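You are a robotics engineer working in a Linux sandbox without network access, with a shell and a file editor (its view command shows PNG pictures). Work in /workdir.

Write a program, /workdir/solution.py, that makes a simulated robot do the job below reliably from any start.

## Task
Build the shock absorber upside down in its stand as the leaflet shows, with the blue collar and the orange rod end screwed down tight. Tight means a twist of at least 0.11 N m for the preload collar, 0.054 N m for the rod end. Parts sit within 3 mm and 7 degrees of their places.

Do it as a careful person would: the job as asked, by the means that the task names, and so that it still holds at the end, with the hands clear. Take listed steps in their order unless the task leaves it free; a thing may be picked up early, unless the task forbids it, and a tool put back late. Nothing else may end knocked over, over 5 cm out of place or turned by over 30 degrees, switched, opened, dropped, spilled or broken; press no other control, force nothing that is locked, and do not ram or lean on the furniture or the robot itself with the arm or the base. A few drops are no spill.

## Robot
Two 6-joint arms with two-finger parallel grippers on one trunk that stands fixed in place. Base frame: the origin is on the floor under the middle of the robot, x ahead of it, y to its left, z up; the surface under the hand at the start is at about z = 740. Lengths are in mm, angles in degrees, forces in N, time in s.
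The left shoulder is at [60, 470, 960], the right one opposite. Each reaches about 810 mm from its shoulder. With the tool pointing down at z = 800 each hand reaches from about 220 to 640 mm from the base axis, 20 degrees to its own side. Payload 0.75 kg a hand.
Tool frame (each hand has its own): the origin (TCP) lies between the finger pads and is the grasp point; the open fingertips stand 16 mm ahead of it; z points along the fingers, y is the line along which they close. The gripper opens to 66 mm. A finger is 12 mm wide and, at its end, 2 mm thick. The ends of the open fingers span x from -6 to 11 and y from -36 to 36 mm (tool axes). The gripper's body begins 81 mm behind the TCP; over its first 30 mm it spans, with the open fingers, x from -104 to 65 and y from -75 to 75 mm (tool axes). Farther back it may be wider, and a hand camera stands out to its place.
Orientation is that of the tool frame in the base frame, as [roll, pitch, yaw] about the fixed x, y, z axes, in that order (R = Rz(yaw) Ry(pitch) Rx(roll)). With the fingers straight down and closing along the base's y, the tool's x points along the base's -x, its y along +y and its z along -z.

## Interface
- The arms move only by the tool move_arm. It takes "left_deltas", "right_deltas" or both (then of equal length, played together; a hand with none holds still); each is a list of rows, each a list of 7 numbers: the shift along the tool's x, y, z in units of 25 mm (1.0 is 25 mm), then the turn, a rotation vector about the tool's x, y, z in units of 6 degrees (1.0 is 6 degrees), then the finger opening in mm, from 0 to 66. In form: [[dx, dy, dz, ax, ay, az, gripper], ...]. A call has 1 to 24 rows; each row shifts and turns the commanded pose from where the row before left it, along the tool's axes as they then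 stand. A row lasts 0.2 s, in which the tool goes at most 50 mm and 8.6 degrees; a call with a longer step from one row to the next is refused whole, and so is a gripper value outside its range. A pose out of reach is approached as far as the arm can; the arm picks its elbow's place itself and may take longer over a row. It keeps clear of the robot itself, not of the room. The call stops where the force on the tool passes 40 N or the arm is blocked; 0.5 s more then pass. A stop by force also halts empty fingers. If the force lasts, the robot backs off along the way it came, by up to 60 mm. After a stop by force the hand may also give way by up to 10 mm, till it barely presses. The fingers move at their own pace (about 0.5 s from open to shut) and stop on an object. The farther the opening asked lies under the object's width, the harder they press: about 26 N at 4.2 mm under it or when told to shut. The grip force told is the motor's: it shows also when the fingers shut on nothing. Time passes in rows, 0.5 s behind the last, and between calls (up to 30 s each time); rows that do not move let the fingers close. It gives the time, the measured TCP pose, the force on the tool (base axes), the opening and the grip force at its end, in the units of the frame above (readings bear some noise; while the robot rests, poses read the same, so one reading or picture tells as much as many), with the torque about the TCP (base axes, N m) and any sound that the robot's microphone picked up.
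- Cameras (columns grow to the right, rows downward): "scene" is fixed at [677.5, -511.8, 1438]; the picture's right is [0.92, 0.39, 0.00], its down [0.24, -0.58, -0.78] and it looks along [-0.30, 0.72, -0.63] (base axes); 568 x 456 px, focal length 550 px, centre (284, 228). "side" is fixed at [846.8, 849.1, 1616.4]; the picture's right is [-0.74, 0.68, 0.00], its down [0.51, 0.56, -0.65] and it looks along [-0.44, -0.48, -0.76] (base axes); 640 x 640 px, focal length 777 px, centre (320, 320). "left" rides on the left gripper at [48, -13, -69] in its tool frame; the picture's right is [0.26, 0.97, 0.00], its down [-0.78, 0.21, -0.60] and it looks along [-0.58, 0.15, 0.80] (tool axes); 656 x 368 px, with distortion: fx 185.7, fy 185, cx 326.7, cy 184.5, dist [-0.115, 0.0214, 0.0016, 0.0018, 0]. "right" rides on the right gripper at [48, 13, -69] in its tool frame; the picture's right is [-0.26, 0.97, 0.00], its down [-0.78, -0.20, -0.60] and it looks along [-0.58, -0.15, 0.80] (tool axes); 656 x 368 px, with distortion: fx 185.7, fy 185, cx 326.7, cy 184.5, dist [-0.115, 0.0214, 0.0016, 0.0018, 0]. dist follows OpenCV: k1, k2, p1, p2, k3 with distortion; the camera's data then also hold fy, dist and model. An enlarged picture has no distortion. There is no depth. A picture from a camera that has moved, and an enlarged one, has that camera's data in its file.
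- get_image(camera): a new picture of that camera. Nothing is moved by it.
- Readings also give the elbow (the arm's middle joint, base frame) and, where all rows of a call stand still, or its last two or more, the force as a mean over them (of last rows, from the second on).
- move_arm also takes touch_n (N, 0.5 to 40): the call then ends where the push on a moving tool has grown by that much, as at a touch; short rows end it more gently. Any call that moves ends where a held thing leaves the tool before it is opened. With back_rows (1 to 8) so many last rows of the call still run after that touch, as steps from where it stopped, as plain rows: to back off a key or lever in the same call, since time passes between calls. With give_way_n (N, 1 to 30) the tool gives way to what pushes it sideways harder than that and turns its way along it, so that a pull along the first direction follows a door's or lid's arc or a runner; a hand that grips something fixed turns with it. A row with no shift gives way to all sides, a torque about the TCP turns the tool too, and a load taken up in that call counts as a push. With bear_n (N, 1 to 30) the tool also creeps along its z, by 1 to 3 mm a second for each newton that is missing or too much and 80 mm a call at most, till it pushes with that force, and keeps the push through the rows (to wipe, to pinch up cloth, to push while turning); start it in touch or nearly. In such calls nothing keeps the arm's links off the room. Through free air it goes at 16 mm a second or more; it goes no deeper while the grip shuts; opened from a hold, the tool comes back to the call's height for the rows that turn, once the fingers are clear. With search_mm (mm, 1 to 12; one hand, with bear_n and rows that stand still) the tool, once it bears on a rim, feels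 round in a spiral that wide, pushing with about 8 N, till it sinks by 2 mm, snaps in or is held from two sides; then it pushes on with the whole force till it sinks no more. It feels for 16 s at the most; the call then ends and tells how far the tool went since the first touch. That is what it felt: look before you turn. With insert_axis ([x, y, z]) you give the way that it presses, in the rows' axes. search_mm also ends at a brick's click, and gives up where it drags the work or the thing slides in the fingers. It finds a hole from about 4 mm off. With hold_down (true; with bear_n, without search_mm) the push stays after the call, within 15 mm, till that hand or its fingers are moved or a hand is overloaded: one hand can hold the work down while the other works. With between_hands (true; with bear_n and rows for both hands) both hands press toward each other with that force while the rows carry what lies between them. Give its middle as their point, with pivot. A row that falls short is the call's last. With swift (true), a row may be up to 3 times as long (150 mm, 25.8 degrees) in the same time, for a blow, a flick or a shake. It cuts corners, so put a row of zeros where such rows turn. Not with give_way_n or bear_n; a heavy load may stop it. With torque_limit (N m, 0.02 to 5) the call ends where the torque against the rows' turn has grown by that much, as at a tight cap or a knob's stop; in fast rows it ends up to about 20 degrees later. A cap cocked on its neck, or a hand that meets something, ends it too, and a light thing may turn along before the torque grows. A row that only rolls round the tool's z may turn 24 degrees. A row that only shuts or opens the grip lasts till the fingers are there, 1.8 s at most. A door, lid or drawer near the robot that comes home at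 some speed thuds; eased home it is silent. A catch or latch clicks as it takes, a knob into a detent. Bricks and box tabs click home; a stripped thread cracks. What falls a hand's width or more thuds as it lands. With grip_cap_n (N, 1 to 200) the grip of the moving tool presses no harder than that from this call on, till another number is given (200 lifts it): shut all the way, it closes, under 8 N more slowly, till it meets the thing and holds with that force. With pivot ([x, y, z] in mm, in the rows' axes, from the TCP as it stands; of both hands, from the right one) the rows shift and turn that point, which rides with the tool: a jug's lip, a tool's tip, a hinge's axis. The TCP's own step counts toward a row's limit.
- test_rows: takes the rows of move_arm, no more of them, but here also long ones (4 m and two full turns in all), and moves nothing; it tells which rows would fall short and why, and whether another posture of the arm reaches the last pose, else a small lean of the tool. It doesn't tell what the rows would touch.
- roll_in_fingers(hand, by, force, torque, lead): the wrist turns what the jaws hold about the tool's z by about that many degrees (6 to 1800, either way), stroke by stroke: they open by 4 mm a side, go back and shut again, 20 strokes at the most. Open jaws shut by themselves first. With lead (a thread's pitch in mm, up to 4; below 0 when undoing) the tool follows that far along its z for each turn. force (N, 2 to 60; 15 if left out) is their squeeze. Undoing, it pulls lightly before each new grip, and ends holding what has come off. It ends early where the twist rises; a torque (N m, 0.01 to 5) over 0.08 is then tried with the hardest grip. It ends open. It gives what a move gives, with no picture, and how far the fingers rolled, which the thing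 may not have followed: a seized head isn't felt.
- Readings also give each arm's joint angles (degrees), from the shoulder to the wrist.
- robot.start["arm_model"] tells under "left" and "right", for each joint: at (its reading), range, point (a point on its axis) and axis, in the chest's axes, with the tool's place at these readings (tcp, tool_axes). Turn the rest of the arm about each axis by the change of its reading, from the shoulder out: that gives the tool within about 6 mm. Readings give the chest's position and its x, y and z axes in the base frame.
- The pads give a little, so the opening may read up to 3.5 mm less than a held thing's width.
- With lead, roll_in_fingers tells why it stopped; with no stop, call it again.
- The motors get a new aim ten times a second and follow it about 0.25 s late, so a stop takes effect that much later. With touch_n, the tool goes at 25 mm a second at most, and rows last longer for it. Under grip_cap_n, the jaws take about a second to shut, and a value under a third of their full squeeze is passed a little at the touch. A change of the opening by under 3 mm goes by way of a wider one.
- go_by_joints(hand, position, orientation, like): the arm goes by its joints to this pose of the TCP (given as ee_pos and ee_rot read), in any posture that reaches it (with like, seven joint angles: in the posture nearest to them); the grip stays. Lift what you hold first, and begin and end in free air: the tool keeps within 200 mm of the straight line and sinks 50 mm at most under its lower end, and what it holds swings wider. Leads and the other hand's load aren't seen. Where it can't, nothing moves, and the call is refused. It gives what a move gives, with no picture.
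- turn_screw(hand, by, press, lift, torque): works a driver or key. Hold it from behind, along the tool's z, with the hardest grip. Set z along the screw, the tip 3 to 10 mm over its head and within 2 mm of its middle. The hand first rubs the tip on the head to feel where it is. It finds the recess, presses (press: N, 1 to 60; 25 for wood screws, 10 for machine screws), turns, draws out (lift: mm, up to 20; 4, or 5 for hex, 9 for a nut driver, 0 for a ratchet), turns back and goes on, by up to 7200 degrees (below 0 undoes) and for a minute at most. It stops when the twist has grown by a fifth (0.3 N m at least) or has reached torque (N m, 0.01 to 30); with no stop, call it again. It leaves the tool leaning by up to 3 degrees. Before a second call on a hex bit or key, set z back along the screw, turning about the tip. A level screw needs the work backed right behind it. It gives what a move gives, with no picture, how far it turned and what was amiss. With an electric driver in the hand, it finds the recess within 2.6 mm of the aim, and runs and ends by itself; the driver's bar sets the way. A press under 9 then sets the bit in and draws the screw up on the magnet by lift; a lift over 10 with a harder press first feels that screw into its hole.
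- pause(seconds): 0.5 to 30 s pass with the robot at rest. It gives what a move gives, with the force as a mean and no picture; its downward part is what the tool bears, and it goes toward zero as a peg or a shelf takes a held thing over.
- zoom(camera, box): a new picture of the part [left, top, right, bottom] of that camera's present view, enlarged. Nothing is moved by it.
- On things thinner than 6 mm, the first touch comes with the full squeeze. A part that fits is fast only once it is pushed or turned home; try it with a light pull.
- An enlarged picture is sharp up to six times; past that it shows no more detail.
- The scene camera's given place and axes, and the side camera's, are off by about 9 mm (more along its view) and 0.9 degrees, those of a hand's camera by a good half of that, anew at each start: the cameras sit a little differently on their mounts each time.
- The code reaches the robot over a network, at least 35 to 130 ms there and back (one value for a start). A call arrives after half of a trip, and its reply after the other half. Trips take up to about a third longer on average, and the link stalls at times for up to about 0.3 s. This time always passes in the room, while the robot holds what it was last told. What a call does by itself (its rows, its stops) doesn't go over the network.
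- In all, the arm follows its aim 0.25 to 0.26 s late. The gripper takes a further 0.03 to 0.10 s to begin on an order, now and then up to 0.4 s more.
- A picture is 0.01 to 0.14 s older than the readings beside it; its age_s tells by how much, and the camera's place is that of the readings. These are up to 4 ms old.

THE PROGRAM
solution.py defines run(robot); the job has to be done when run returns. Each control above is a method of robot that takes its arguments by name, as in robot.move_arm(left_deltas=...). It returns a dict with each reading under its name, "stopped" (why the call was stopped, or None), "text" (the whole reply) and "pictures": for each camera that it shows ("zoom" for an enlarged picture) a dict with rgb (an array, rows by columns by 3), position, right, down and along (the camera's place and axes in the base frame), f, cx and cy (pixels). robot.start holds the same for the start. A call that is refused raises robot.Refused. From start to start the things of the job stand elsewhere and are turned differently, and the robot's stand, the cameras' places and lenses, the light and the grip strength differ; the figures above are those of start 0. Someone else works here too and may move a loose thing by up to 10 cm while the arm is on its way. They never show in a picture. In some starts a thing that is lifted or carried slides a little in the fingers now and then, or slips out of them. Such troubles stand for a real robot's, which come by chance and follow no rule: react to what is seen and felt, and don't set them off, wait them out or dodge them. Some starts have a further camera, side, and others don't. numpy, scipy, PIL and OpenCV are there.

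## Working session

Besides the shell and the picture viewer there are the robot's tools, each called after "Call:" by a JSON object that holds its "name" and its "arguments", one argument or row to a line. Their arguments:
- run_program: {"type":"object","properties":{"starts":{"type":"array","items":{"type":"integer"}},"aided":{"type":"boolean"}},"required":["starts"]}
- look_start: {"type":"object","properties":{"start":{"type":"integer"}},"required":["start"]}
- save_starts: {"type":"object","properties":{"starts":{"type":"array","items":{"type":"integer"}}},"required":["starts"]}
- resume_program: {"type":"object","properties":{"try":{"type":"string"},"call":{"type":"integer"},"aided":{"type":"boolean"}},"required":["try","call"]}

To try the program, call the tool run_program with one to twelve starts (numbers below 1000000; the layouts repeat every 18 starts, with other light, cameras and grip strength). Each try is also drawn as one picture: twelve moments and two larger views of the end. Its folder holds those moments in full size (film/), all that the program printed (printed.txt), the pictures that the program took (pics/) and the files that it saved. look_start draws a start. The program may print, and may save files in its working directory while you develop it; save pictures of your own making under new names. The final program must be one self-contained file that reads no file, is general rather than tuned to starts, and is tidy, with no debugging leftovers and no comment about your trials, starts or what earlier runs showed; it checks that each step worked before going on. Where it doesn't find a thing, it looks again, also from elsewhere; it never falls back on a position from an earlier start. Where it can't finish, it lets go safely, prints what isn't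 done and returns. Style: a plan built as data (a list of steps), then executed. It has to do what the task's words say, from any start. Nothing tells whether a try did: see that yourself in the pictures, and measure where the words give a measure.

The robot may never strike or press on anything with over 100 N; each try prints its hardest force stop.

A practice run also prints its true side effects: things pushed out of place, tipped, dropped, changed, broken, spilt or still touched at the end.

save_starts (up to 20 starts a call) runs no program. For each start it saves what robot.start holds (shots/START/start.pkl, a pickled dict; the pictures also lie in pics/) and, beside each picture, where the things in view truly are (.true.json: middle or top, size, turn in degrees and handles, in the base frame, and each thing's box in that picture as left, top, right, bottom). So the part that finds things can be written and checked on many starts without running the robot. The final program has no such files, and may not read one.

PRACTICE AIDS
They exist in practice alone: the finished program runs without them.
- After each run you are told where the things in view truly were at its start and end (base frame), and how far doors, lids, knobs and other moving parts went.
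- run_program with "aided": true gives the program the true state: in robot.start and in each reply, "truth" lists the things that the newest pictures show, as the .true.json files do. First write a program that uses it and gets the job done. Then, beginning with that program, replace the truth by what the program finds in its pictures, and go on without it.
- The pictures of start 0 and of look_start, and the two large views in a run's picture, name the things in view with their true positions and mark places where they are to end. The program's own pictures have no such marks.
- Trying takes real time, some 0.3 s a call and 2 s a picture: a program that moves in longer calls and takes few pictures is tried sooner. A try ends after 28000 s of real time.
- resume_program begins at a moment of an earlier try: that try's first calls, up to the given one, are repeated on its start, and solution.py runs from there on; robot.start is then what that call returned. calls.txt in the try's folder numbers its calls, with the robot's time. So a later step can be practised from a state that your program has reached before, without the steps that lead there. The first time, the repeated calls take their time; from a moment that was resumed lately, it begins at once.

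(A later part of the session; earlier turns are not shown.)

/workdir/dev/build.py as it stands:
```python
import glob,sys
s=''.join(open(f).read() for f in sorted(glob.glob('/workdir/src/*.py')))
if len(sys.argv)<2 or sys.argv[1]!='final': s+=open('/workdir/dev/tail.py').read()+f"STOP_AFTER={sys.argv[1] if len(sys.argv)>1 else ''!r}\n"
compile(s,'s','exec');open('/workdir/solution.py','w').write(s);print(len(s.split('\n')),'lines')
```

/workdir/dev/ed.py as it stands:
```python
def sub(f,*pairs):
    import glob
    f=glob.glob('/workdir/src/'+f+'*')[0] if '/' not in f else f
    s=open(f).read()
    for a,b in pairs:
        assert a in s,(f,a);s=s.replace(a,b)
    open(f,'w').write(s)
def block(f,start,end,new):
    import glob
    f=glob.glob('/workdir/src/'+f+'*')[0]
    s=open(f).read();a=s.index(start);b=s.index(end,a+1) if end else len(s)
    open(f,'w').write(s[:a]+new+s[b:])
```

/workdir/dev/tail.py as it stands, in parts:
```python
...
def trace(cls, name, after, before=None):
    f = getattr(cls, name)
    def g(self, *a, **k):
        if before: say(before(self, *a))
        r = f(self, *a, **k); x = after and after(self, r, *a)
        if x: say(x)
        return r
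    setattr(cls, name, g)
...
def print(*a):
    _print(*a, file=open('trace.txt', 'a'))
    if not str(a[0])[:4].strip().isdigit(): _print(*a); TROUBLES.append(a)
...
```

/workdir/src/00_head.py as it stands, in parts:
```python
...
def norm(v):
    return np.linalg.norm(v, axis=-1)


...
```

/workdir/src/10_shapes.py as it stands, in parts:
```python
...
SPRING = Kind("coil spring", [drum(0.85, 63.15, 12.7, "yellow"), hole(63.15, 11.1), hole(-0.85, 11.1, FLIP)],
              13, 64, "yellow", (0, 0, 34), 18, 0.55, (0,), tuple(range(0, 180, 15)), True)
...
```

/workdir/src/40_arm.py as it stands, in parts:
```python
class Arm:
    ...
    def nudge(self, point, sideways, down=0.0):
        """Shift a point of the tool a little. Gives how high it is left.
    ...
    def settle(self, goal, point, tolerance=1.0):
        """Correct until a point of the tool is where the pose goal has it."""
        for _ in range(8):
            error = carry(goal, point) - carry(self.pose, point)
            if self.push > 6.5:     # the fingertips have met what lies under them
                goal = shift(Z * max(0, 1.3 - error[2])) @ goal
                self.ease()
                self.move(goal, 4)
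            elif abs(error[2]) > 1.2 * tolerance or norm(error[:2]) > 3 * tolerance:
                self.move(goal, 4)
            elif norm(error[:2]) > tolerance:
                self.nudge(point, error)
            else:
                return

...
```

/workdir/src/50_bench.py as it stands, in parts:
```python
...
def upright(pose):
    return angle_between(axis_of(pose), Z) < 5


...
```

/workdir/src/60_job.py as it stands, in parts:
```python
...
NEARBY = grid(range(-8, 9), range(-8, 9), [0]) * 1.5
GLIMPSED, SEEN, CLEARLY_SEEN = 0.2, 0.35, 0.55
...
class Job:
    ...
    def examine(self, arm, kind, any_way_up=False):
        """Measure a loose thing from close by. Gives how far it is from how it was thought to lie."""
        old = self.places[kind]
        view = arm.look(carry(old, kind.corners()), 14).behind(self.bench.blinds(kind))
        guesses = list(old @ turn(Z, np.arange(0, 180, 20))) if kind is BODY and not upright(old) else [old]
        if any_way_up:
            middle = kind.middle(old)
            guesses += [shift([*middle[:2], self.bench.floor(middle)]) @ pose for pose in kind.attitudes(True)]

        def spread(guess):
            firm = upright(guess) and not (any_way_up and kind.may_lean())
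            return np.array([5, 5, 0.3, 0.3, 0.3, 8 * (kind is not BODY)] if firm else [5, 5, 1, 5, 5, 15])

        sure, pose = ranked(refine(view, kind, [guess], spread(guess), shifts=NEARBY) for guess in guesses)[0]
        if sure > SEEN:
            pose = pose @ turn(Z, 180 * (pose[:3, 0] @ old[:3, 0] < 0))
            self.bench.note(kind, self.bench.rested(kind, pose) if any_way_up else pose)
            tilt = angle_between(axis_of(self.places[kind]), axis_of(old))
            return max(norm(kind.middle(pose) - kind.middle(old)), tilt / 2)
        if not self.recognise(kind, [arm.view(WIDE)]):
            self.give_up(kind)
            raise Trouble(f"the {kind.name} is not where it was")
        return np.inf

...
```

```bash
cd /workdir/dev; cat > se.py <<'E'
import glob,re,sys,numpy as np,collections
N=collections.Counter();bad=[];fin=[];alt=[]
for f in sorted(sum([glob.glob(f'/workdir/runs/{b}_*/trace.txt') for b in sys.argv[1:]],[])):
    for l in open(f):
        if ' settle ' not in l: continue
        E=np.array([x.split() for x in re.findall(r'\[(.*?)\]',l)],float);N[len(E)-1]+=1
        k=next((i for i,e in enumerate(E) if abs(e[2])<=1.2*(1+.15*max(0,i-2)) and np.hypot(*e[:2])<=1+.15*max(0,i-2)),len(E)-1)
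        fin.append(np.linalg.norm(E[-1]));alt.append(np.linalg.norm(E[k]))
        if len(E)>8 and fin[-1]>2.5: bad.append((f.split('/')[3][-12:],l[:4],np.linalg.norm(E,axis=1).round(1),k,l.split()[-1]))
print(sorted(N.items()));print(np.percentile(fin,[50,90,99,99.7]),np.percentile(alt,[50,90,99,99.7]))
for b in bad: print(*b)
E
python se.py 030 033 034 035 036
```

```text
[(0, 559), (1, 938), (2, 367), (3, 235), (4, 143), (5, 86), (6, 48), (7, 37), (8, 69), (9, 7), (10, 4)]
[1.00498756 1.63707055 2.70244259 4.21911354] [1.02956301 1.65529454 2.53975436 3.09834688]
030_start130  171 [5.6 1.8 1.7 1.9 1.5 3.2 3.5 3.3 4.4] 4 F-3
030_start131  695 [2.1 2.  1.8 2.5 3.3 2.1 2.3 1.5 3.3] 6 F-1
030_start137  583 [3.6 2.5 2.6 3.  2.1 3.1 2.  2.4 2.5] 8 F2
033_start139  364 [4.1 3.4 3.3 3.3 6.7 4.8 2.3 6.8 2.5] 8 F-4
033_start148  173 [5.2 5.2 2.  3.6 2.5 1.7 2.  2.4 3.5] 6 F-3
033_start151  354 [5.4 7.3 6.3 5.4 5.  4.9 5.4 5.5 7.8 7.6 6.7] 10 F1
033_start157  606 [3.9 1.9 2.  1.5 1.8 3.3 1.9 3.4 9.4] 8 F-3
034_start169  306 [3.2 2.1 2.4 2.3 2.6 1.9 3.8 1.6 2.9] 7 F0
034_start170  183 [4.9 1.9 2.1 2.8 1.8 1.8 1.1 2.7 3.7 4. ] 6 F1
034_start171   98 [5.3 2.5 4.6 2.7 5.2 2.2 3.  2.7 2.8] 8 F0
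034_start175  289 [4.9 5.2 1.8 1.8 2.  3.5 4.4 2.  2.5] 7 F0
034_start175  730 [2.5 7.1 6.5 2.1 1.7 5.3 4.6 1.4 2.6] 7 F-1
034_start181   99 [1.9 1.4 3.8 4.4 1.4 1.8 1.7 2.3 3.1] 4 F-2
035_start154  287 [1.8 1.4 1.4 1.2 1.4 2.7 2.9 5.  5.  4. ] 3 F1
035_start154  307 [7.9 4.1 4.1 5.5 5.9 6.1 6.2 5.7 4.8 3.3] 9 F2
035_start154  318 [2.7 2.7 2.7 3.3 3.6 3.6 3.5 3.6 3.3 5.  5.3] 10 F2
035_start154  338 [4.5 4.1 4.  4.  5.3 7.  7.3 6.9 6.8 6.7 5.2] 10 F2
035_start154  348 [ 4.6  3.2  3.1  3.2  3.2  8.1 11.1  5.8  3.5  3.1] 9 F2
035_start166  120 [2.3 1.5 2.8 1.6 1.7 2.5 2.1 2.3 6. ] 4 F-2
035_start179   98 [4.7 1.6 1.8 3.8 2.2 3.  1.3 3.3 2.6] 6 F-3
036_start191  435 [2.6 5.  4.9 4.7 4.4 3.4 2.6 2.2 4.6] 7 F2
```

```bash
cd /workdir/dev; cat > /tmp/e.py <<'E'
from ed import *
sub('40',('''        """Correct until a point of the tool is where the pose goal has it."""
        for _ in range(8):
''','''        """Correct until a point of the tool is where the pose goal has it; ask less of an arm that overshoots."""
        for slack in tolerance * np.array([1, 1, 1, 1.2, 1.4, 1.6, 1.8, 2]):
'''),('''abs(error[2]) > 1.2 * tolerance or norm(error[:2]) > 3 * tolerance:''','''abs(error[2]) > 1.2 * slack or norm(error[:2]) > 3 * tolerance:'''),
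('''            elif norm(error[:2]) > tolerance:
                self.nudge(point, error)''','''            elif norm(error[:2]) > slack:
                self.nudge(point, error)'''))
sub('60',('''shifts=NEARBY) for guess in guesses)[0]
        if sure > SEEN:
''','''shifts=NEARBY) for guess in guesses)[0]
        gappy = kind is SPRING and not upright(old)     # seen broadside, its outline is mostly gaps
        if sure > (GLIMPSED if gappy else SEEN):
'''))
E
PYTHONPATH=. python /tmp/e.py; diff -r ../snap/src036 ../src; cat ../src/00_head.py ../src/30_kin.py; sed -n 1,94p ../src/10_shapes.py; sed -n 135,230p ../src/10_shapes.py
```

```text
diff -r ../snap/src036/40_arm.py ../src/40_arm.py
141,142c141,142
<         """Correct until a point of the tool is where the pose goal has it."""
<         for _ in range(8):
---
>         """Correct until a point of the tool is where the pose goal has it; ask less of an arm that overshoots."""
>         for slack in tolerance * np.array([1, 1, 1, 1.2, 1.4, 1.6, 1.8, 2]):
148c148
<             elif abs(error[2]) > 1.2 * tolerance or norm(error[:2]) > 3 * tolerance:
---
>             elif abs(error[2]) > 1.2 * slack or norm(error[:2]) > 3 * tolerance:
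150c150
<             elif norm(error[:2]) > tolerance:
---
>             elif norm(error[:2]) > slack:
diff -r ../snap/src036/60_job.py ../src/60_job.py
148c148,149
<         if sure > SEEN:
---
>         gappy = kind is SPRING and not upright(old)     # seen broadside, its outline is mostly gaps
>         if sure > (GLIMPSED if gappy else SEEN):
"""Build a shock absorber upside down in its stand.

Things are found by their colours in the hand cameras and measured by fitting
their outlines. The same fits calibrate each camera (against its own fingers)
and each arm (against the stand and the holder). One arm builds; the other
fetches what lies out of its reach. The job itself is the list PLAN at the end.

Lengths are in mm, angles in degrees, poses are 4 x 4 matrices.
"""
from copy import copy
from dataclasses import dataclass, replace
from itertools import product

import cv2
import numpy as np
from scipy.ndimage import maximum_filter
from scipy.optimize import least_squares
from scipy.spatial.transform import Rotation

TABLE = 740.0
X, Y, Z = np.eye(3)


class Trouble(Exception):
    """A step did not work out; it may be tried again."""


# ---------------------------------------------------------------- geometry

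def unit(v):
    return v / (np.linalg.norm(v, axis=-1, keepdims=True) + 1e-12)


def norm(v):
    return np.linalg.norm(v, axis=-1)


def wrap(angle, period=360.0):
    return (angle + period / 2) % period - period / 2


def shift(v):
    """Pose(s) that shift by the vector(s) v."""
    v = np.asarray(v, float)
    pose = np.tile(np.eye(4), v.shape[:-1] + (1, 1))
    pose[..., :3, 3] = v
    return pose


def turn(axis, angle=1.0):
    """Pose(s) that turn by the rotation vector(s) axis * angle."""
    vector = np.asarray(angle, float)[..., None] * axis
    pose = shift(np.zeros(vector.shape))
    matrix = Rotation.from_rotvec(vector.reshape(-1, 3), degrees=True).as_matrix()
    pose[..., :3, :3] = matrix.reshape(vector.shape + (3,))
    return pose


def rotation_vector(pose):
    vector = Rotation.from_matrix(pose[..., :3, :3].reshape(-1, 3, 3)).as_rotvec(degrees=True)
    return vector.reshape(pose.shape[:-2] + (3,))


def origin(pose):
    return pose[..., :3, 3]


def axis_of(pose):
    return pose[..., :3, 2]


def inverse(pose):
    return np.linalg.inv(pose)


def carry(pose, points):
    """Points given in the frame(s) pose, in the outer frame."""
    points = np.asarray(points, float)
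    if points.ndim == 1:
        return pose[..., :3, :3] @ points + origin(pose)
    return points @ np.swapaxes(pose[..., :3, :3], -1, -2) + origin(pose)[..., None, :]


def turned_about(pose, point, vector):
    return shift(point) @ turn(vector) @ shift(-point) @ pose


def angle_between(a, b):
    return np.degrees(np.arccos(np.clip((unit(a) * unit(b)).sum(-1), -1, 1)))


def swing(a, b):
    """The rotation vector that takes direction a to direction b."""
    return unit(np.cross(a, b)) * angle_between(a, b)


def heading(v):
    return np.degrees(np.arctan2(v[..., 1], v[..., 0]))


def yaw_of(pose):
    return heading(pose[..., :3, 0])


def between(a, b, fractions):
    """Poses on the straight way from pose a to pose b."""
    fractions = np.asarray(fractions, float)
    poses = turn(rotation_vector(b @ inverse(a)), fractions) @ a
    poses[:, :3, 3] = origin(a) + np.outer(fractions, origin(b) - origin(a))
    return poses


# -------------------------------------------------------------- kinematics

class Linkage:
    """An arm's geometry. Its angles: heading, upper arm, elbow, forearm roll, wrist, tool roll."""

    FLANGE = turn(Y, 90)

    def __init__(self, start, hand):
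        model = start["arm_model"][hand]
        chest = np.round(start["chest position"])
        points = np.array(model["point"])
        self.shoulder = chest + points[1]
        self.upper, self.fore = norm(points[3] - points[1]), norm(points[5] - points[3])
        self.tool = norm(model["tcp"] - points[5])
        pose = shift(chest + model["tcp"])
        pose[:3, :3] = np.transpose(model["tool_axes"])
        used = [0, 1, 3, 4, 5, 6]
        zero = (self.angles(pose) - np.array(model["at"])[used]) * [0, 1, 1, 0, 1, 0]
        self.low, self.high = np.array(model["range"])[used].T + zero

    def joints(self, q):
        """The elbow's place and the tool's pose."""
        q = np.moveaxis(np.asarray(q, float), -1, 0)
        elbow = shift(self.shoulder) @ turn(Z, q[0]) @ turn(Y, q[1]) @ shift(X * self.upper)
        wrist = elbow @ turn(Y, q[2]) @ shift(X * self.fore) @ turn(X, q[3]) @ turn(Y, q[4])
        return origin(elbow), wrist @ turn(X, q[5]) @ shift(X * self.tool) @ self.FLANGE

    def pose(self, q):
        return self.joints(q)[1]

    def angles(self, pose):
        """The angles for a pose, elbow up and wrist bent; out of reach the elbow is straight."""
        reach = origin(pose) - axis_of(pose) * self.tool - self.shoulder
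        length = norm(reach)
        cosine = (length ** 2 - self.upper ** 2 - self.fore ** 2) / (2 * self.upper * self.fore)
        elbow = np.arccos(np.clip(cosine, -1, 1))
        raised = np.arctan2(self.fore * np.sin(elbow), self.upper + self.fore * np.cos(elbow))
        upper, elbow = np.degrees([-np.arcsin(reach[..., 2] / length) - raised, elbow])
        m = turn(Y, -upper - elbow) @ turn(Z, -heading(reach)) @ pose @ self.FLANGE.T
        wrist = np.degrees([np.arctan2(m[..., 1, 0], -m[..., 2, 0]), np.arccos(np.clip(m[..., 0, 0], -1, 1)),
                            np.arctan2(m[..., 0, 1], m[..., 0, 2])])
        return np.stack([heading(reach), upper, elbow, *wrist], -1)


def read_pose(reply, hand):
    pose = shift(reply[hand + "_ee_pos"])
    pose[:3, :3] = Rotation.from_euler("xyz", reply[hand + "_ee_rot"], degrees=True).as_matrix()
    return pose


def camera_pose(picture):
    pose = shift(picture["position"])
    pose[:3, :3] = Rotation.from_matrix(np.c_[picture["right"], picture["down"], picture["along"]]).as_matrix()
    return pose


# ------------------------------------------------------------------ shapes

class Piece:
    """A convex solid spanned between two rings of corners, in one colour.

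    A piece without thickness is a mark on another one, such as a hole's mouth.
    """

    def __init__(self, lower, upper, colour=None):
        self.colour = colour
        self.corners = np.vstack([lower, upper])
        self.flat = np.allclose(lower, upper)
        self.middle = self.corners.mean(0)
        self.span = norm(self.corners - self.middle).max() + 1
        n = len(lower)
        this, following = np.arange(n), (np.arange(n) + 1) % n
        top = unit(np.cross(upper - upper.mean(0), upper[following] - upper.mean(0)).sum(0))
        sides = unit(np.cross(lower[following] - lower, top if self.flat else upper - lower))
        self.normals = np.vstack([sides, -top, top])
        self.offsets = (self.normals * np.vstack([lower, lower[0], upper[0]])).sum(1)
        self.edges = np.vstack([np.c_[this, following], np.c_[this, following] + n,
                                np.c_[this, this + n]])
        self.faces = np.vstack([np.c_[this, np.full(n, n)], np.c_[this, np.full(n, n + 1)],
                                np.c_[this, (this - 1) % n]])

    def outline(self, eye):
        """The ends of the edges that bound the piece as seen from eye."""
        front = self.normals @ eye > self.offsets
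        if self.flat:
            seen = (self.faces[:, 1] == len(front) - 1) & front[-1]
        else:
            seen = front[self.faces[:, 0]] != front[self.faces[:, 1]]
        return self.corners[self.edges[seen]]

    def hides(self, points, eye, margin=0.0):
        """Which points lie behind the piece, grown by margin, as seen from eye."""
        if self.flat:
            return np.zeros(len(points), bool)
        room = self.offsets + margin - points @ self.normals.T
        rate = unit(eye - points) @ self.normals.T + 1e-12
        enter = np.where(rate < 0, room / rate, 0.0).max(1)
        leave = np.where(rate > 0, room / rate, np.inf).min(1)
        return np.minimum(leave, norm(eye - points)) > np.maximum(enter, 0) + 0.05


def circle(radius, z):
    a = np.linspace(0, 2 * np.pi, 40, endpoint=False)
    return np.c_[radius * np.cos(a), radius * np.sin(a), np.full(len(a), z)]


def rectangle(length, width, z, radius=0.0):
    arc = np.linspace(0, np.pi / 2, 6 if radius else 1)
    return np.array([[sx * (length / 2 - radius) + radius * np.cos(a + k * np.pi / 2),
                      sy * (width / 2 - radius) + radius * np.sin(a + k * np.pi / 2), z]
                     for k, (sx, sy) in enumerate([(1, 1), (-1, 1), (-1, -1), (1, -1)])
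                     for a in arc])


def cone(z0, z1, r0, r1, colour=None, at=np.eye(4)):
    return Piece(carry(at, circle(r0, z0)), carry(at, circle(r1, z1)), colour)


def drum(z0, z1, radius, colour=None, at=np.eye(4)):
    return cone(z0, z1, radius, radius, colour, at)


def hole(z, radius, at=np.eye(4)):
    return drum(z, z, radius, None, at)


def slab(z0, z1, length, width, colour=None, radius=0.0, at=np.eye(4)):
    return Piece(carry(at, rectangle(length, width, z0, radius)),
                 carry(at, rectangle(length, width, z1, radius)), colour)


def tag(profile, thickness, colour):
    """A flat piece standing in the x-z plane; profile lists (z, half width) from below."""
    z, half = np.transpose(profile)
    ring = np.c_[np.r_[half, -half[::-1]], np.zeros(2 * len(z)), np.r_[z, z[::-1]]]
    return Piece(ring + Y * thickness / 2, ring - Y * thickness / 2, colour)


# A finger's cross-sections: z, middle x, half width, inner and outer face beyond half the opening.
FINGER = np.array([[-45.0, -1.56, 21.82, 5.75, 28.22], [15.81, 3.23, 4.99, -0.05, 1.66]])
PAD_Z = 12.0                    # how far ahead of the TCP things are gripped


def fingers(gap):
    """The two fingers, in the tool's frame."""
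    rings = [rectangle(2 * half, outer - inner, z) + [x, (gap + inner + outer) / 2, 0]
             for z, x, half, inner, outer in FINGER]
    return [Piece(*rings, "dark"), Piece(*(ring[::-1] * [1, -1, 1] for ring in rings), "dark")]


        poses += [turn(Z, yaw) @ turn(X, 90) @ turn(Z, roll) for yaw, roll in product(self.lying, self.rolls)]
        if aslant and self.may_lean():
            poses += [turn(Z, yaw) @ turn(X, 22) for yaw in range(0, 360, 45)] + [FLIP]
        return [shift(-np.r_[self.middle(pose)[:2], carry(pose, self.corners())[:, 2].min()]) @ pose
                for pose in poses]


FLIP, DOWN = turn(X, 180), turn(Y, 180)
PAGE = shift(Y * -94) @ turn(X, 62)

STAND = Kind("stand", [slab(1.5, 12.8, 95.7, 71.8, "dark", 8), slab(12.8, 12.8, 95.7, 71.8, None, 8),
                       slab(14, 30, 30.9, 24.9, "blue"), slab(30, 30, 30.9, 24.9)],
             57, 30, "blue", (0, 0, 22), 14, 0.45, tuple(range(0, 180, 10)))
HOLDER = Kind("holder", [slab(0, 6, 176, 116, "grey", 2), slab(6, 21, 25.7, 19.5, at=shift([-50, 32.2, 0])),
                         drum(6, 14.8, 9.5, at=shift([8.4, 32.2, 0])), drum(6, 12, 1.5, at=shift([56.4, -30, 0]))],
              105, 21, "red", (-50, 32.2, 26), 10, 0.06, tuple(range(0, 360, 4)))
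LEAFLET = Kind("leaflet", [slab(-3, 0, 420, 297, at=PAGE @ shift(Y * 154)),
                           slab(0.2, 0.2, 92.4, 70.6, "dark", 8, PAGE @ shift([99.8, 42.6, 0])),
                           slab(0.3, 0.3, 15.7, 8.7, "orange", 0, PAGE @ shift([99.8, 42.6, 0]))],
               230, 265, "orange", carry(PAGE, [99.8, 42.6, 0]), 7, 0.4, tuple(range(-150, -20, 10)))
TAB = [slab(0.5, 15, 14, 7.8, "red")] + [hole(3.95, 2.75, shift(Z * 5.6) @ turn(X, side)) for side in (-90, 90)]
DAMPER = [drum(15, 24.4, 12, "red"), drum(24.4, 65.6, 10.05), cone(65.6, 70.7, 10.05, 6.55), hole(70.7, 6.55),
          drum(70.7, 113.6, 2), cone(113.6, 115, 2, 0.7)]
BODY = Kind("shock body", TAB + DAMPER, 12, 115, "red", (0, 0, 18), 10, 0.45, (0, 90), tuple(range(0, 360, 15)))
COLLAR = Kind("preload collar", [drum(0.1, 8.9, 15.95, "blue"), hole(8.9, 10.4), hole(-0.1, 10.4, FLIP)],
              16, 9, "blue", (0, 0, 5), 18, 0.7, (0,), tuple(range(0, 180, 30)), True)
BUMP_STOP = Kind("bump stop", [drum(0.7, 9.8, 7.03, "cream"), hole(9.8, 7.03), hole(10, 2.3),
                               hole(-0.7, 7.03, FLIP), hole(-0.5, 2.3, FLIP)],
                 7, 10.5, "cream", (0, 0, 5), 7, 0.6, (0,), tuple(range(0, 180, 30)), True)
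SPRING = Kind("coil spring", [drum(0.85, 63.15, 12.7, "yellow"), hole(63.15, 11.1), hole(-0.85, 11.1, FLIP)],
              13, 64, "yellow", (0, 0, 34), 18, 0.55, (0,), tuple(range(0, 180, 15)), True)
SEAT = Kind("spring seat", [drum(0, 4, 9.1, "dark"), drum(4, 11.5, 14.4, "dark"), hole(11.5, 14.4), hole(11.8, 2.9),
                            hole(0, 9.1, FLIP), hole(0, 2.8, FLIP)],
            14.4, 12, "dark", (0, 0, 7), 14, 0.35, (0,), tuple(range(0, 360, 30)))
ROD_END = Kind("rod end", [drum(0, 8.5, 6, "orange"),
                           tag([(8.5, 5.8), (15, 7.8), (21, 7.9), (24, 7.05), (26.6, 4.9)], 7.7, "orange"),
                           hole(3.85, 3.4, shift(Z * 18.4) @ turn(X, 90)),
                           hole(3.85, 3.4, shift(Z * 18.4) @ turn(X, -90))],
               8, 26.6, "orange", (0, 0, 15), 9, 0.5, tuple(range(0, 180, 30)), tuple(range(0, 360, 30)),
               rolls=(0, 90))
PARTS = (BODY, COLLAR, BUMP_STOP, SPRING, SEAT, ROD_END)


@dataclass(frozen=True)
class Handling:
    """How a thing is gripped and where it goes."""

    widths: tuple               # across its x and y where it is gripped
    hold: float                 # height over its foot at which the pads take it
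    level: float                # height of its foot over the bench when it is in its place
    caught: float               # height over its place below which it can no longer fall off
    lean: int                   # how far the hand may lean while it puts the thing there
    rights: float = 0.0         # the tilt from which it safely rights itself when set down
    pad_x: float = 3.0          # where across the pads its axis goes
    thread: float = 0.0         # length of its thread
    pitch: float = 0.0
    twist: float = 0.0          # N m with which it is pulled tight, well over what the task asks
    press: float = 0.0          # N with which the stand is held down meanwhile

    def is_round(self):
        return self.widths[0] == self.widths[1]

    def grips(self, lean, shallower=0.0):
        """The tool's poses in the thing's frame, from each side on which it can be gripped."""
        sides = np.arange(0, 360, 15 if self.is_round() else 90)
        return shift(Z * self.hold) @ turn(Z, sides) @ turn(Y, lean) @ DOWN @ shift(-self.pad() - Z * shallower)

    def winding(self):
        """The angle by which it has to be screwed."""
        return 360 * self.thread / self.pitch

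    def pad(self):
        return np.array([self.pad_x, 0, PAD_Z])

    def opening(self):
        return max(self.widths) + 14

    def width(self, grip):
        return np.where(abs(grip[..., 0, 1]) > 0.7, *self.widths)


HANDLING = {
    STAND: Handling((32, 26), 23, 0, 0, 20),
    BODY: Handling((20, 20), 50, 15, 5, 35),
    COLLAR: Handling((32, 32), 5.5, 40.8, 34, 20, 30, pad_x=2.0, thread=3, pitch=1, twist=0.25, press=15),
    BUMP_STOP: Handling((14, 14), 6, 86.3, 36, 20, 20),
    SPRING: Handling((26, 26), 48, 49.5, 25, 20),
    SEAT: Handling((29, 29), 7, 109.3, 13, 20, 30),
    ROD_END: Handling((16, 8), 16.5, 122.5, 5.5, 0, 10, pad_x=0.5, thread=3, pitch=0.5, twist=0.14, press=7),
}
```

```bash
cd /workdir/src; cat 50_bench.py
```

```text
# ------------------------------------------------------ the bench, planning

def skin(shape, spacing):
    """Points spread over the sides and tops of a shape."""
    points = []
    for piece in (piece for piece in shape if not piece.flat):
        rings = piece.corners.reshape(2, -1, 3)
        sides = np.roll(rings, -1, 1) - rings

        def shares(length):
            return np.linspace(0, 1, int(length.max() / spacing) + 2)[:, None, None]

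        lower, upper = ((ring + shares(norm(sides)) * side).reshape(-1, 3) for ring, side in zip(rings, sides))
        points += [upper + shares(norm(way)) * way for way in (lower - upper, upper.mean(0) - upper)]
    points = np.vstack([each.reshape(-1, 3) for each in points])
    points = points[np.argsort(-points[:, 2], kind="stable")]
    return points[np.unique(np.round(points / spacing), axis=0, return_index=True)[1]]


def upright(pose):
    return angle_between(axis_of(pose), Z) < 5


def levelled(pose):
    return shift([*origin(pose)[:2], TABLE]) @ turn(Z, yaw_of(pose))


def squared_up(kind, pose):
    """A thing's pose with a slight tilt taken out, and with its own y axis level if it is round."""
    axis = axis_of(pose)
    tilt = angle_between(axis, Z)
    tilt -= wrap(tilt, 90) * (abs(wrap(tilt, 90)) < 7 or tilt < 15 and kind.height < 30 and not kind.may_lean())
    frame = turn(Z, heading(axis)) @ turn(Y, tilt)
    if len(kind.yaws) > 1:
        frame = turn(swing(axis, axis_of(frame))) @ shift(-origin(pose)) @ pose
    return shift(kind.middle(pose)) @ frame @ shift(-Z * kind.height / 2)


def hovering(poses, height):
    """Tool poses raised, and drawn aside so that the camera sees past what the fingers hold."""
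    return shift(Z * height - 22 * unit(poses[..., :3, 0] * [1, 1, 0])) @ poses


def backed(poses, distance):
    return poses @ shift(-Z * distance)


def leans(kind, least, most):
    """The hand's angles to a thing's axis; on a lying body, those from which the camera sees the tab."""
    angles = dict.fromkeys(side * lean for lean in range(least, most + 1, 5) for side in (-1, 1))
    return [angle for angle in angles if kind is not BODY or angle <= HANDLING[BODY].lean]


@dataclass
class Grasp:
    """A way to take a thing: place is the thing's pose, grip the tool's pose in the thing's frame."""

    cost: float
    arm: Arm = None
    place: np.ndarray = None
    grip: np.ndarray = None
    direct: bool = True         # whether it goes straight to its place, or is set down first


class Bench:
    """What is known to be on the bench, and the search for poses that keep clear of it."""

    CELL = 5
    ROWS, COLUMNS = np.arange(180, 680, CELL), np.arange(-480, 480, CELL)
    CELLS = grid(ROWS, COLUMNS, [TABLE])
    SKINS = {kind: skin(kind.shape[kind is HOLDER:], 15 if kind is LEAFLET else 5)
             for kind in (STAND, HOLDER, LEAFLET, *PARTS)}

    def __init__(self):
        self.places = {}
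        self.last_places = {}       # kept while a thing is held or lost
        self.built = []
        self.builder = None
        self.slid = np.zeros(3)     # how far the stand has been drawn
        self.room = np.zeros(len(self.CELLS))
        self.clutter = np.zeros((0, 3))

    def note(self, kind, pose):
        """Take down a thing's pose; the stand takes along what is built in it."""
        for part in self.built if kind is STAND else ():
            self.places[part] = pose @ inverse(self.places[STAND]) @ self.places[part]
        self.places[kind] = self.last_places[kind] = pose

    def blinds(self, *but):
        return [(kind.shape, pose) for kind, pose in self.places.items() if kind in PARTS and kind not in but]

    def over(self, kind, points, margin):
        """Which points lie over a thing, or within margin of that."""
        if kind not in self.places:
            return np.zeros(points.shape[:-1], bool)
        frame = levelled(self.places[kind])
        corners = carry(inverse(frame) @ self.places[kind], kind.corners())[:, :2]
        local = carry(inverse(frame), points)[..., :2]
        return ((local > corners.min(0) - margin) & (local < corners.max(0) + margin)).all(-1)

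    def floor(self, points, margin=1.5):
        return TABLE + np.maximum(6.0 * self.over(HOLDER, points, margin), 14.0 * self.over(STAND, points, margin))

    def likely_axis(self, kind, pose):
        """Which way a part whose ends look alike points: as it last did, else up, else away from where it stood."""
        holder = self.places.get(HOLDER, np.eye(4))
        last = self.last_places.get(kind, holder)
        if abs(axis_of(pose) @ axis_of(last)) > 0.7:
            return axis_of(last)
        if abs(axis_of(pose)[2]) > 0.5:
            return Z
        way = (kind.middle(pose) - origin(last)) * [1, 1, 0]
        return way if upright(last) and 8 < norm(way) < 70 else kind.middle(pose) - origin(holder)

    def rested(self, kind, pose):
        """A part's pose, squared up, and set on the floor under it unless it is aslant."""
        if kind.reversible and axis_of(pose) @ self.likely_axis(kind, pose) < 0:
            pose = kind.overturned(pose)
        pose = squared_up(kind, pose)
        lowest = carry(pose, kind.corners())[:, 2].min()
        floors = self.floor(kind.middle(pose) + grid((-4, 4), (-4, 4), [0]), 0)
        aslant = abs(wrap(angle_between(axis_of(pose), Z), 90)) > 1
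        level = np.clip(lowest, TABLE, TABLE + 6) if aslant else floors[abs(floors - lowest).argmin()]
        return shift(Z * (level + kind.corners()[:, 2].min() * abs(axis_of(pose)[2]) - lowest)) @ pose

    def chart(self, views):
        """Map the bare bench and, with a guess at its height, whatever else lies there."""
        seen, bare, coloured = np.zeros((3, len(self.CELLS)), bool)
        for view in views:
            shown, pixels = view.shows(self.CELLS), view.project(self.CELLS)[None]
            seen |= shown
            bare |= shown & (sample(view.colour("bench"), pixels)[0] > 0.5)
            coloured |= shown & (sample(view.colour("yellow") + view.colour("blue"), pixels)[0] > 0.5)
        known = np.any([self.over(kind, self.CELLS, 10) for kind in self.places], 0)

        def patches(cells):
            image = cells.reshape(len(self.ROWS), -1).astype(np.uint8)
            return cv2.morphologyEx(image, cv2.MORPH_OPEN, np.ones((3, 3), np.uint8))

        self.room = self.CELL * cv2.distanceTransform(1 - patches(~bare & ~known), cv2.DIST_L2, 5).ravel()
        clutter = patches(seen & ~bare & ~known)
        clutter[1::2] = clutter[:, 1::2] = 0
        clutter = clutter.ravel() > 0
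        self.clutter = np.vstack([self.CELLS[clutter] + 12 * Z, self.CELLS[clutter & ~coloured] + 42 * Z])

    def clearance(self, arm, angles, opening, points, load=()):
        """How near the hand, its load (pieces in the tool's frame) and the arm come to points, up to 40 mm."""
        pieces = gripper(opening) + list(load)
        normals = np.vstack([piece.normals for piece in pieces])
        offsets = np.concatenate([piece.offsets + 4 * (piece.middle[2] < -70) for piece in pieces])
        high = points[points[:, 2] > TABLE + 100]
        result = []
        for elbow, pose in zip(*arm.linkage.joints(angles)):
            local = (points - origin(pose)) @ pose[:3, :3]
            local = local[(local[:, 2] < (100 if load else 40)) & (norm(local[:, :2]) < 150)]
            nearest = (local @ normals.T - offsets).reshape(-1, 6).max(1).min(initial=40)
            wrist = carry(pose, -Z * arm.linkage.tool)
            for a, b, radius in ((arm.linkage.shoulder, elbow, 45), (elbow, wrist, 35)):
                along = np.clip((high - a) @ (b - a) / norm(b - a) ** 2, 0, 1)
                nearest = (norm(high - a - np.outer(along, b - a)) - radius).min(initial=nearest)
            result.append(nearest)
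        return np.array(result)

    def solids(self, *but):
        return np.vstack([np.zeros((0, 3))] + [carry(pose, self.SKINS[kind])
                                               for kind, pose in self.places.items() if kind not in but])

    def cost(self, arm, poses, opening, *but):
        """How awkward and how tight tool poses are; infinite where they are impossible."""
        angles = arm.linkage.angles(poses.reshape(-1, 4, 4))
        corners = np.vstack([piece.corners for piece in gripper(opening)])
        placed = carry(poses.reshape(-1, 4, 4), corners)
        above = placed[..., 2] - self.floor(placed) - np.where(corners[:, 2] > 0, 0, 6)
        cost = arm.strain(angles) + np.where(above.min(1) > -0.7, 2 * ramp(above.min(1), 1.2, -0.7), np.inf)
        cost += sum(1.5 * ((placed[..., 2] - self.floor(placed, margin)).min(1) < -1) for margin in (4, 7))
        leaflet = self.solids(*(kind for kind in self.places if kind is not LEAFLET))
        for points, least, ample, weight in ((leaflet, 4, 35, 4), (self.solids(LEAFLET, *but), 0.3, 9, 4),
                                             (self.clutter, -np.inf, 14, 8)):
            possible = np.isfinite(cost)
            if possible.any():
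                clear = self.clearance(arm, angles[possible], opening, points)
                cost[possible] += np.where(clear > least, weight * ramp(clear, ample, max(least, -6)) ** 2, np.inf)
        return cost.reshape(poses.shape[:-2])

    def route(self, arm, goal):
        """Joint angles that lead to a pose: directly where there is room, else straight up and over the top."""
        load = []
        if arm.load:
            load = [slab(0, arm.load.height, 2 * arm.load.radius, 2 * arm.load.radius, at=arm.load_pose)]
        corners = np.vstack([piece.corners for piece in gripper(arm.gap) + load])
        points = np.vstack([self.solids(), self.clutter + 20 * Z])

        def through(poses, fineness):
            stops = arm.linkage.angles(np.array(poses))
            rows = (abs(np.diff(stops, axis=0)) @ [0.3, 0.3, 0.2, 0.15, 0.15, 0.15] * fineness).astype(int) + 1
            return np.vstack([np.linspace(a, b, n + 1)[1:] for a, b, n in zip(stops, stops[1:], rows)])

        def shortfall(poses):
            """How much room is lacking on a way; less is asked for near its ends."""
            path = through(poses[:1] + poses, 3)
            tools = arm.linkage.pose(path)
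            clear = np.min([self.clearance(arm, path, arm.gap, points, load), arm.trunk_gap(path) + 20,
                            carry(tools, corners)[..., 2].min(1) - TABLE - 6], 0)
            wanted = [max(2, clear[end] - 2) + 0.15 * norm(origin(tools - tools[end])) for end in (0, -1)]
            return (np.minimum(np.min(wanted, 0), 22) - clear).max()

        rise, routes = [arm.pose], []
        for height in np.arange(min(origin(arm.pose)[2], origin(goal)[2]), 1130, 30):
            if height > origin(arm.pose)[2]:
                rise.append(arm.raised(arm.pose, height))
            rest = [arm.raised(goal, height), goal] if height > origin(goal)[2] else [goal]
            routes.append((shortfall(rise[-1:] + rest), through(rise + rest, 1)))
            if routes[-1][0] <= 0:
                break
        lacking, path = min(routes, key=lambda route: route[0])
        if lacking > 18:
            arm.snags.append(goal)
            raise Trouble(f"there is no free way for the {arm.hand} arm")
        return path

    def seated(self, kind):
        """The pose that a part has in its place."""
        if kind is BODY or BODY not in self.built:
            return self.places[STAND] @ shift(Z * HANDLING[kind].level)
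        return self.places[BODY] @ shift(Z * (HANDLING[kind].level - HANDLING[BODY].level))

    def height(self, kind):
        """How far over its place a part on the shock is."""
        return origin(inverse(self.seated(kind)) @ self.places[kind])[2]

    def way_in(self, kind):
        """How far over its place a part meets the slot or the tip of the shaft."""
        return (STAND.height if kind is BODY else HANDLING[BODY].level + BODY.height) - HANDLING[kind].level

    def mounting_costs(self, arm, kind, grips):
        """The turns in which a part can go to its place, and the cost of each with each grip."""
        handling = HANDLING[kind]
        targets = self.seated(kind) @ turn(Z, np.arange(0, 360, 180 if kind is BODY else 15))
        down = shift(Z * handling.thread) @ targets[:, None] @ grips
        entry = shift(Z * (self.way_in(kind) + 10)) @ targets[:, None] @ grips
        stages = [down, entry, hovering(entry, 8)]
        if kind is ROD_END:
            stages = [arm.reaching(stage) for stage in stages + [down @ turn(Z, angle) for angle in (30, 60, 90)]]
        return targets, np.max([self.cost(arm, stage, handling.opening(), kind) for stage in stages], 0)

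    def bare_spots(self, arm, kind):
        """Up to four (point, cost) where an arm could leave a part for the builder."""
        usable = (self.room >= 20) & (self.builder.distance(self.CELLS) < 572) & (self.CELLS[:, 0] > 255)
        cells, room = self.CELLS[usable], self.room[usable]
        for margin in range(60, 15, -10):
            for other in (other for other in self.places if other is not kind):
                taken = self.over(other, cells, margin + (60 if other is LEAFLET else -5 if other is HOLDER else 5))
                room = np.where(taken, np.minimum(room, margin - 10), room)
        away = norm(cells - origin(self.last_places[kind]))
        costs = (6 * ramp(room, 55, 10) ** 2 + 2 * ramp(self.builder.distance(cells), 520, 572) ** 2
                 + 4 * ramp(arm.distance(cells), 540, 720) + 2 * ramp(cells[:, 0], 290, 255)
                 + 2 * ramp(away, 40, 20) + away / 200)
        costs[room < 20] = np.inf
        spots = []
        while len(spots) < 4 and np.isfinite(costs).any():
            spots.append((cells[costs.argmin()], costs.min()))
            costs[norm(cells - spots[-1][0]) < 50] = np.inf
        if not spots:
            raise Trouble(f"there is no room to set the {kind.name} down")
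        return spots

    def resting_costs(self, arm, kind, grips, yaw_step=30):
        """Poses for a part on the bare bench, and the cost of each with each grip.

        They are upright if the grip allows; else the part lies so that the next grip gets it further.
        """
        handling, lean, across = HANDLING[kind], angle_between(axis_of(grips[0]), -Z), grips[0, :3, 1]
        stands = lean < 70
        tilts = np.arange(-handling.rights, handling.rights + 1, 10) if stands else (-90, 90) if lean < 150 else (180,)
        yaws = np.arange(0, 360, yaw_step) - heading(across)
        ways = list(product(self.bare_spots(arm, kind), yaws, np.radians(tilts)))
        targets = np.array([shift(spot + Z * (kind.radius * abs(np.sin(tilt)) + kind.height * abs(np.cos(tilt)) / 2))
                            @ turn(Z, yaw) @ turn(across, np.degrees(tilt)) @ shift(-Z * kind.height / 2)
                            for (spot, _), yaw, tilt in ways])
        extra = np.array([cost + 14 * abs(tilt) * stands for (_, cost), _, tilt in ways])
        if stands:
            later = targets[len(tilts) // 2::len(tilts), None] @ handling.grips(0)[::6 if handling.is_round() else 1]
            extra += np.minimum(self.cost(self.builder, later, handling.opening(), kind).min(1), 6).repeat(len(tilts))
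        else:
            next_lean = 55 if lean < 150 else 140
            later = np.vstack([handling.grips(each, 2) for each in leans(kind, next_lean, next_lean)])
            later = targets[:, None] @ later[abs(later[:, :3, 1] @ across) > 0.99]
            extra += self.cost(self.builder, later, handling.opening(), kind).min(1)
        down = targets[:, None] @ grips
        above = arm.strain(arm.linkage.angles(hovering(down, 50)))
        return targets, np.maximum(self.cost(arm, down, handling.opening(), kind), above) + extra[:, None]

    def unloading_costs(self, arm):
        """Poses for the held part on the bare bench, just as it hangs from an upright hand, and their costs."""
        hangs = max(18, carry(arm.load_pose, arm.load.corners())[:, 2].max())
        tools = np.vstack([shift(spot + Z * hangs) @ turn(Z, np.arange(0, 360, 30)) @ DOWN
                           for spot, _ in self.bare_spots(arm, arm.load)])
        return tools @ arm.load_pose, self.cost(arm, tools[:, None], HANDLING[arm.load].opening(), arm.load)

    def grasp(self, arm, kind, placing_costs, least_lean, most_lean):
        """The cheapest way for an arm to take a thing, counting what it then costs to put it down."""
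        handling, place = HANDLING[kind], squared_up(kind, self.places[kind])
        best = Grasp(np.inf)
        for lean, shallower in product(leans(kind, least_lean, most_lean), (0, 2, 4)):
            extra = (wrap(lean, 90 if least_lean else 360) / 18) ** 2 + 0.6 * shallower
            if extra >= best.cost:
                continue
            grips = handling.grips(lean, shallower)
            tools = place @ grips
            stages = (tools, backed(tools, 25), backed(tools, 90), shift(Z * 35) @ tools)
            costs = np.max([self.cost(arm, stage, handling.opening(), kind) for stage in stages], 0)
            costs += extra + (np.degrees(tools[:, 2, 1]) / 7) ** 2 + (handling.width(grips) - handling.widths[1]) / 2
            if costs.min() < best.cost:
                keyed = kind is BODY and placing_costs == self.mounting_costs
                costs += placing_costs(arm, kind, grips if keyed else grips[:1])[1].min(0)
            if costs.min() < best.cost:
                best = Grasp(costs.min(), arm, place, grips[costs.argmin()])
        return best

    def rolling_costs(self, kind, place):
        """The builder's upright grips on a threaded part, from its first tool roll to its last, and their costs."""
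        tool = shift(carry(place, Z * HANDLING[kind].hold) + Z * PAD_Z) @ turn(Z, yaw_of(place)) @ DOWN
        tool = self.builder.reaching(tool)
        roll = self.builder.linkage.angles(tool)[5] - self.builder.offsets[5]
        tools = tool @ turn(Z, np.arange(np.ceil(-16.2 - roll / 10), 17 - roll / 10) * 10)
        costs = self.cost(self.builder, tools, HANDLING[kind].opening(), STAND, *PARTS)
        return tools, costs + angle_between(axis_of(tool), -Z)

    def stroke(self, kind):
        """The tool's pose at the start of a long, free stroke on a part on the shock, and the stroke's angle."""
        tools, costs = self.rolling_costs(kind, self.places[kind])
        sides = np.round(abs(wrap(yaw_of(tools) - yaw_of(self.places[kind]), 180)) / 10)
        extra = np.select([sides == 0, sides == 9], [0, 2], np.inf) if kind is ROD_END else 0 * sides
        cost, first, last = min((costs[first:last + 1].max() + extra[first] + 100 / (last - first), first, last)
                                for last in range(len(tools)) for first in range(last - 2))
        if not np.isfinite(cost):
            raise Trouble(f"there is no room to turn the {kind.name}")
        return tools[first], 10 * (last - first)

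    def viewpoints(self):
        """Up to three poses from which the builder can look down on the shock, the handiest first."""
        arm = self.builder
        poses = hovering(self.rolling_costs(ROD_END, self.seated(ROD_END))[0], 30)
        poses = np.array([arm.raised(pose, 0) for pose in poses])
        rolls = arm.linkage.angles(poses)[:, 5]
        costs = self.cost(arm, poses, 66, STAND, *PARTS) + abs(rolls - arm.angles[5]) / 100
        chosen = []
        while len(chosen) < 3 and np.isfinite(costs).any():
            chosen.append(poses[costs.argmin()])
            costs[abs(rolls - rolls[costs.argmin()]) < 45] = np.inf
        return chosen

    def stand_shift(self):
        """The shift of the stand, if any, that gives the builder room and reach to screw; 36 mm in all at most."""
        stand = self.places[STAND]
        others = np.vstack([self.solids(STAND), self.clutter, carry(self.places[HOLDER], skin(HOLDER.shape, 10))])
        others = others[others[:, 2] < TABLE + 20]

        def cost(way):
            place = shift(way) @ stand
            room = norm(np.maximum(abs(carry(inverse(place), others)[:, :2]) - [44, 32], 0)).min() - 4
            rolling = [np.minimum(self.rolling_costs(kind, place @ shift(Z * HANDLING[kind].level))[1], 10).mean()
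                       for kind in (COLLAR, ROD_END)]
            return sum(rolling) + (3.5 + 6 * ramp(room, 10, 0) if way.any() else 0)

        ways = [np.zeros(3)]
        if cost(ways[0]) > 3.5:
            ways += list(carry(turn(Z, np.arange(0, 360, 15)), X * 36) - self.slid)
        return min(ways, key=cost)
```

```bash
cd /workdir; export OMP_NUM_THREADS=1 OPENBLAS_NUM_THREADS=1; cp -r src snap/src037; cd dev; python build.py final; python lint.py | head; cp ../solution.py ../snap/final037.py; python mock.py "(7,)"; tail -5 ../solution.py; grep -c "truth\|pickle\|open(" ../solution.py
```

```text
1992 lines
unused length in rectangle
unused width in rectangle
unused z in rectangle
unused arc in rectangle
unused gap in fingers
unused .0 in genexpr
unused pixels in boldness
unused .0 in genexpr
unused .0 in genexpr
unused .0 in genexpr
7 ok calls 284 rows 1748 cpu 38 detours []
            for last_step in WIND_DOWN:
                perform(robot, job, last_step)
            print("Not done: " + "; ".join(step.what for step in PLAN[number:]))
            return
    print("The shock absorber is built.")
0
```

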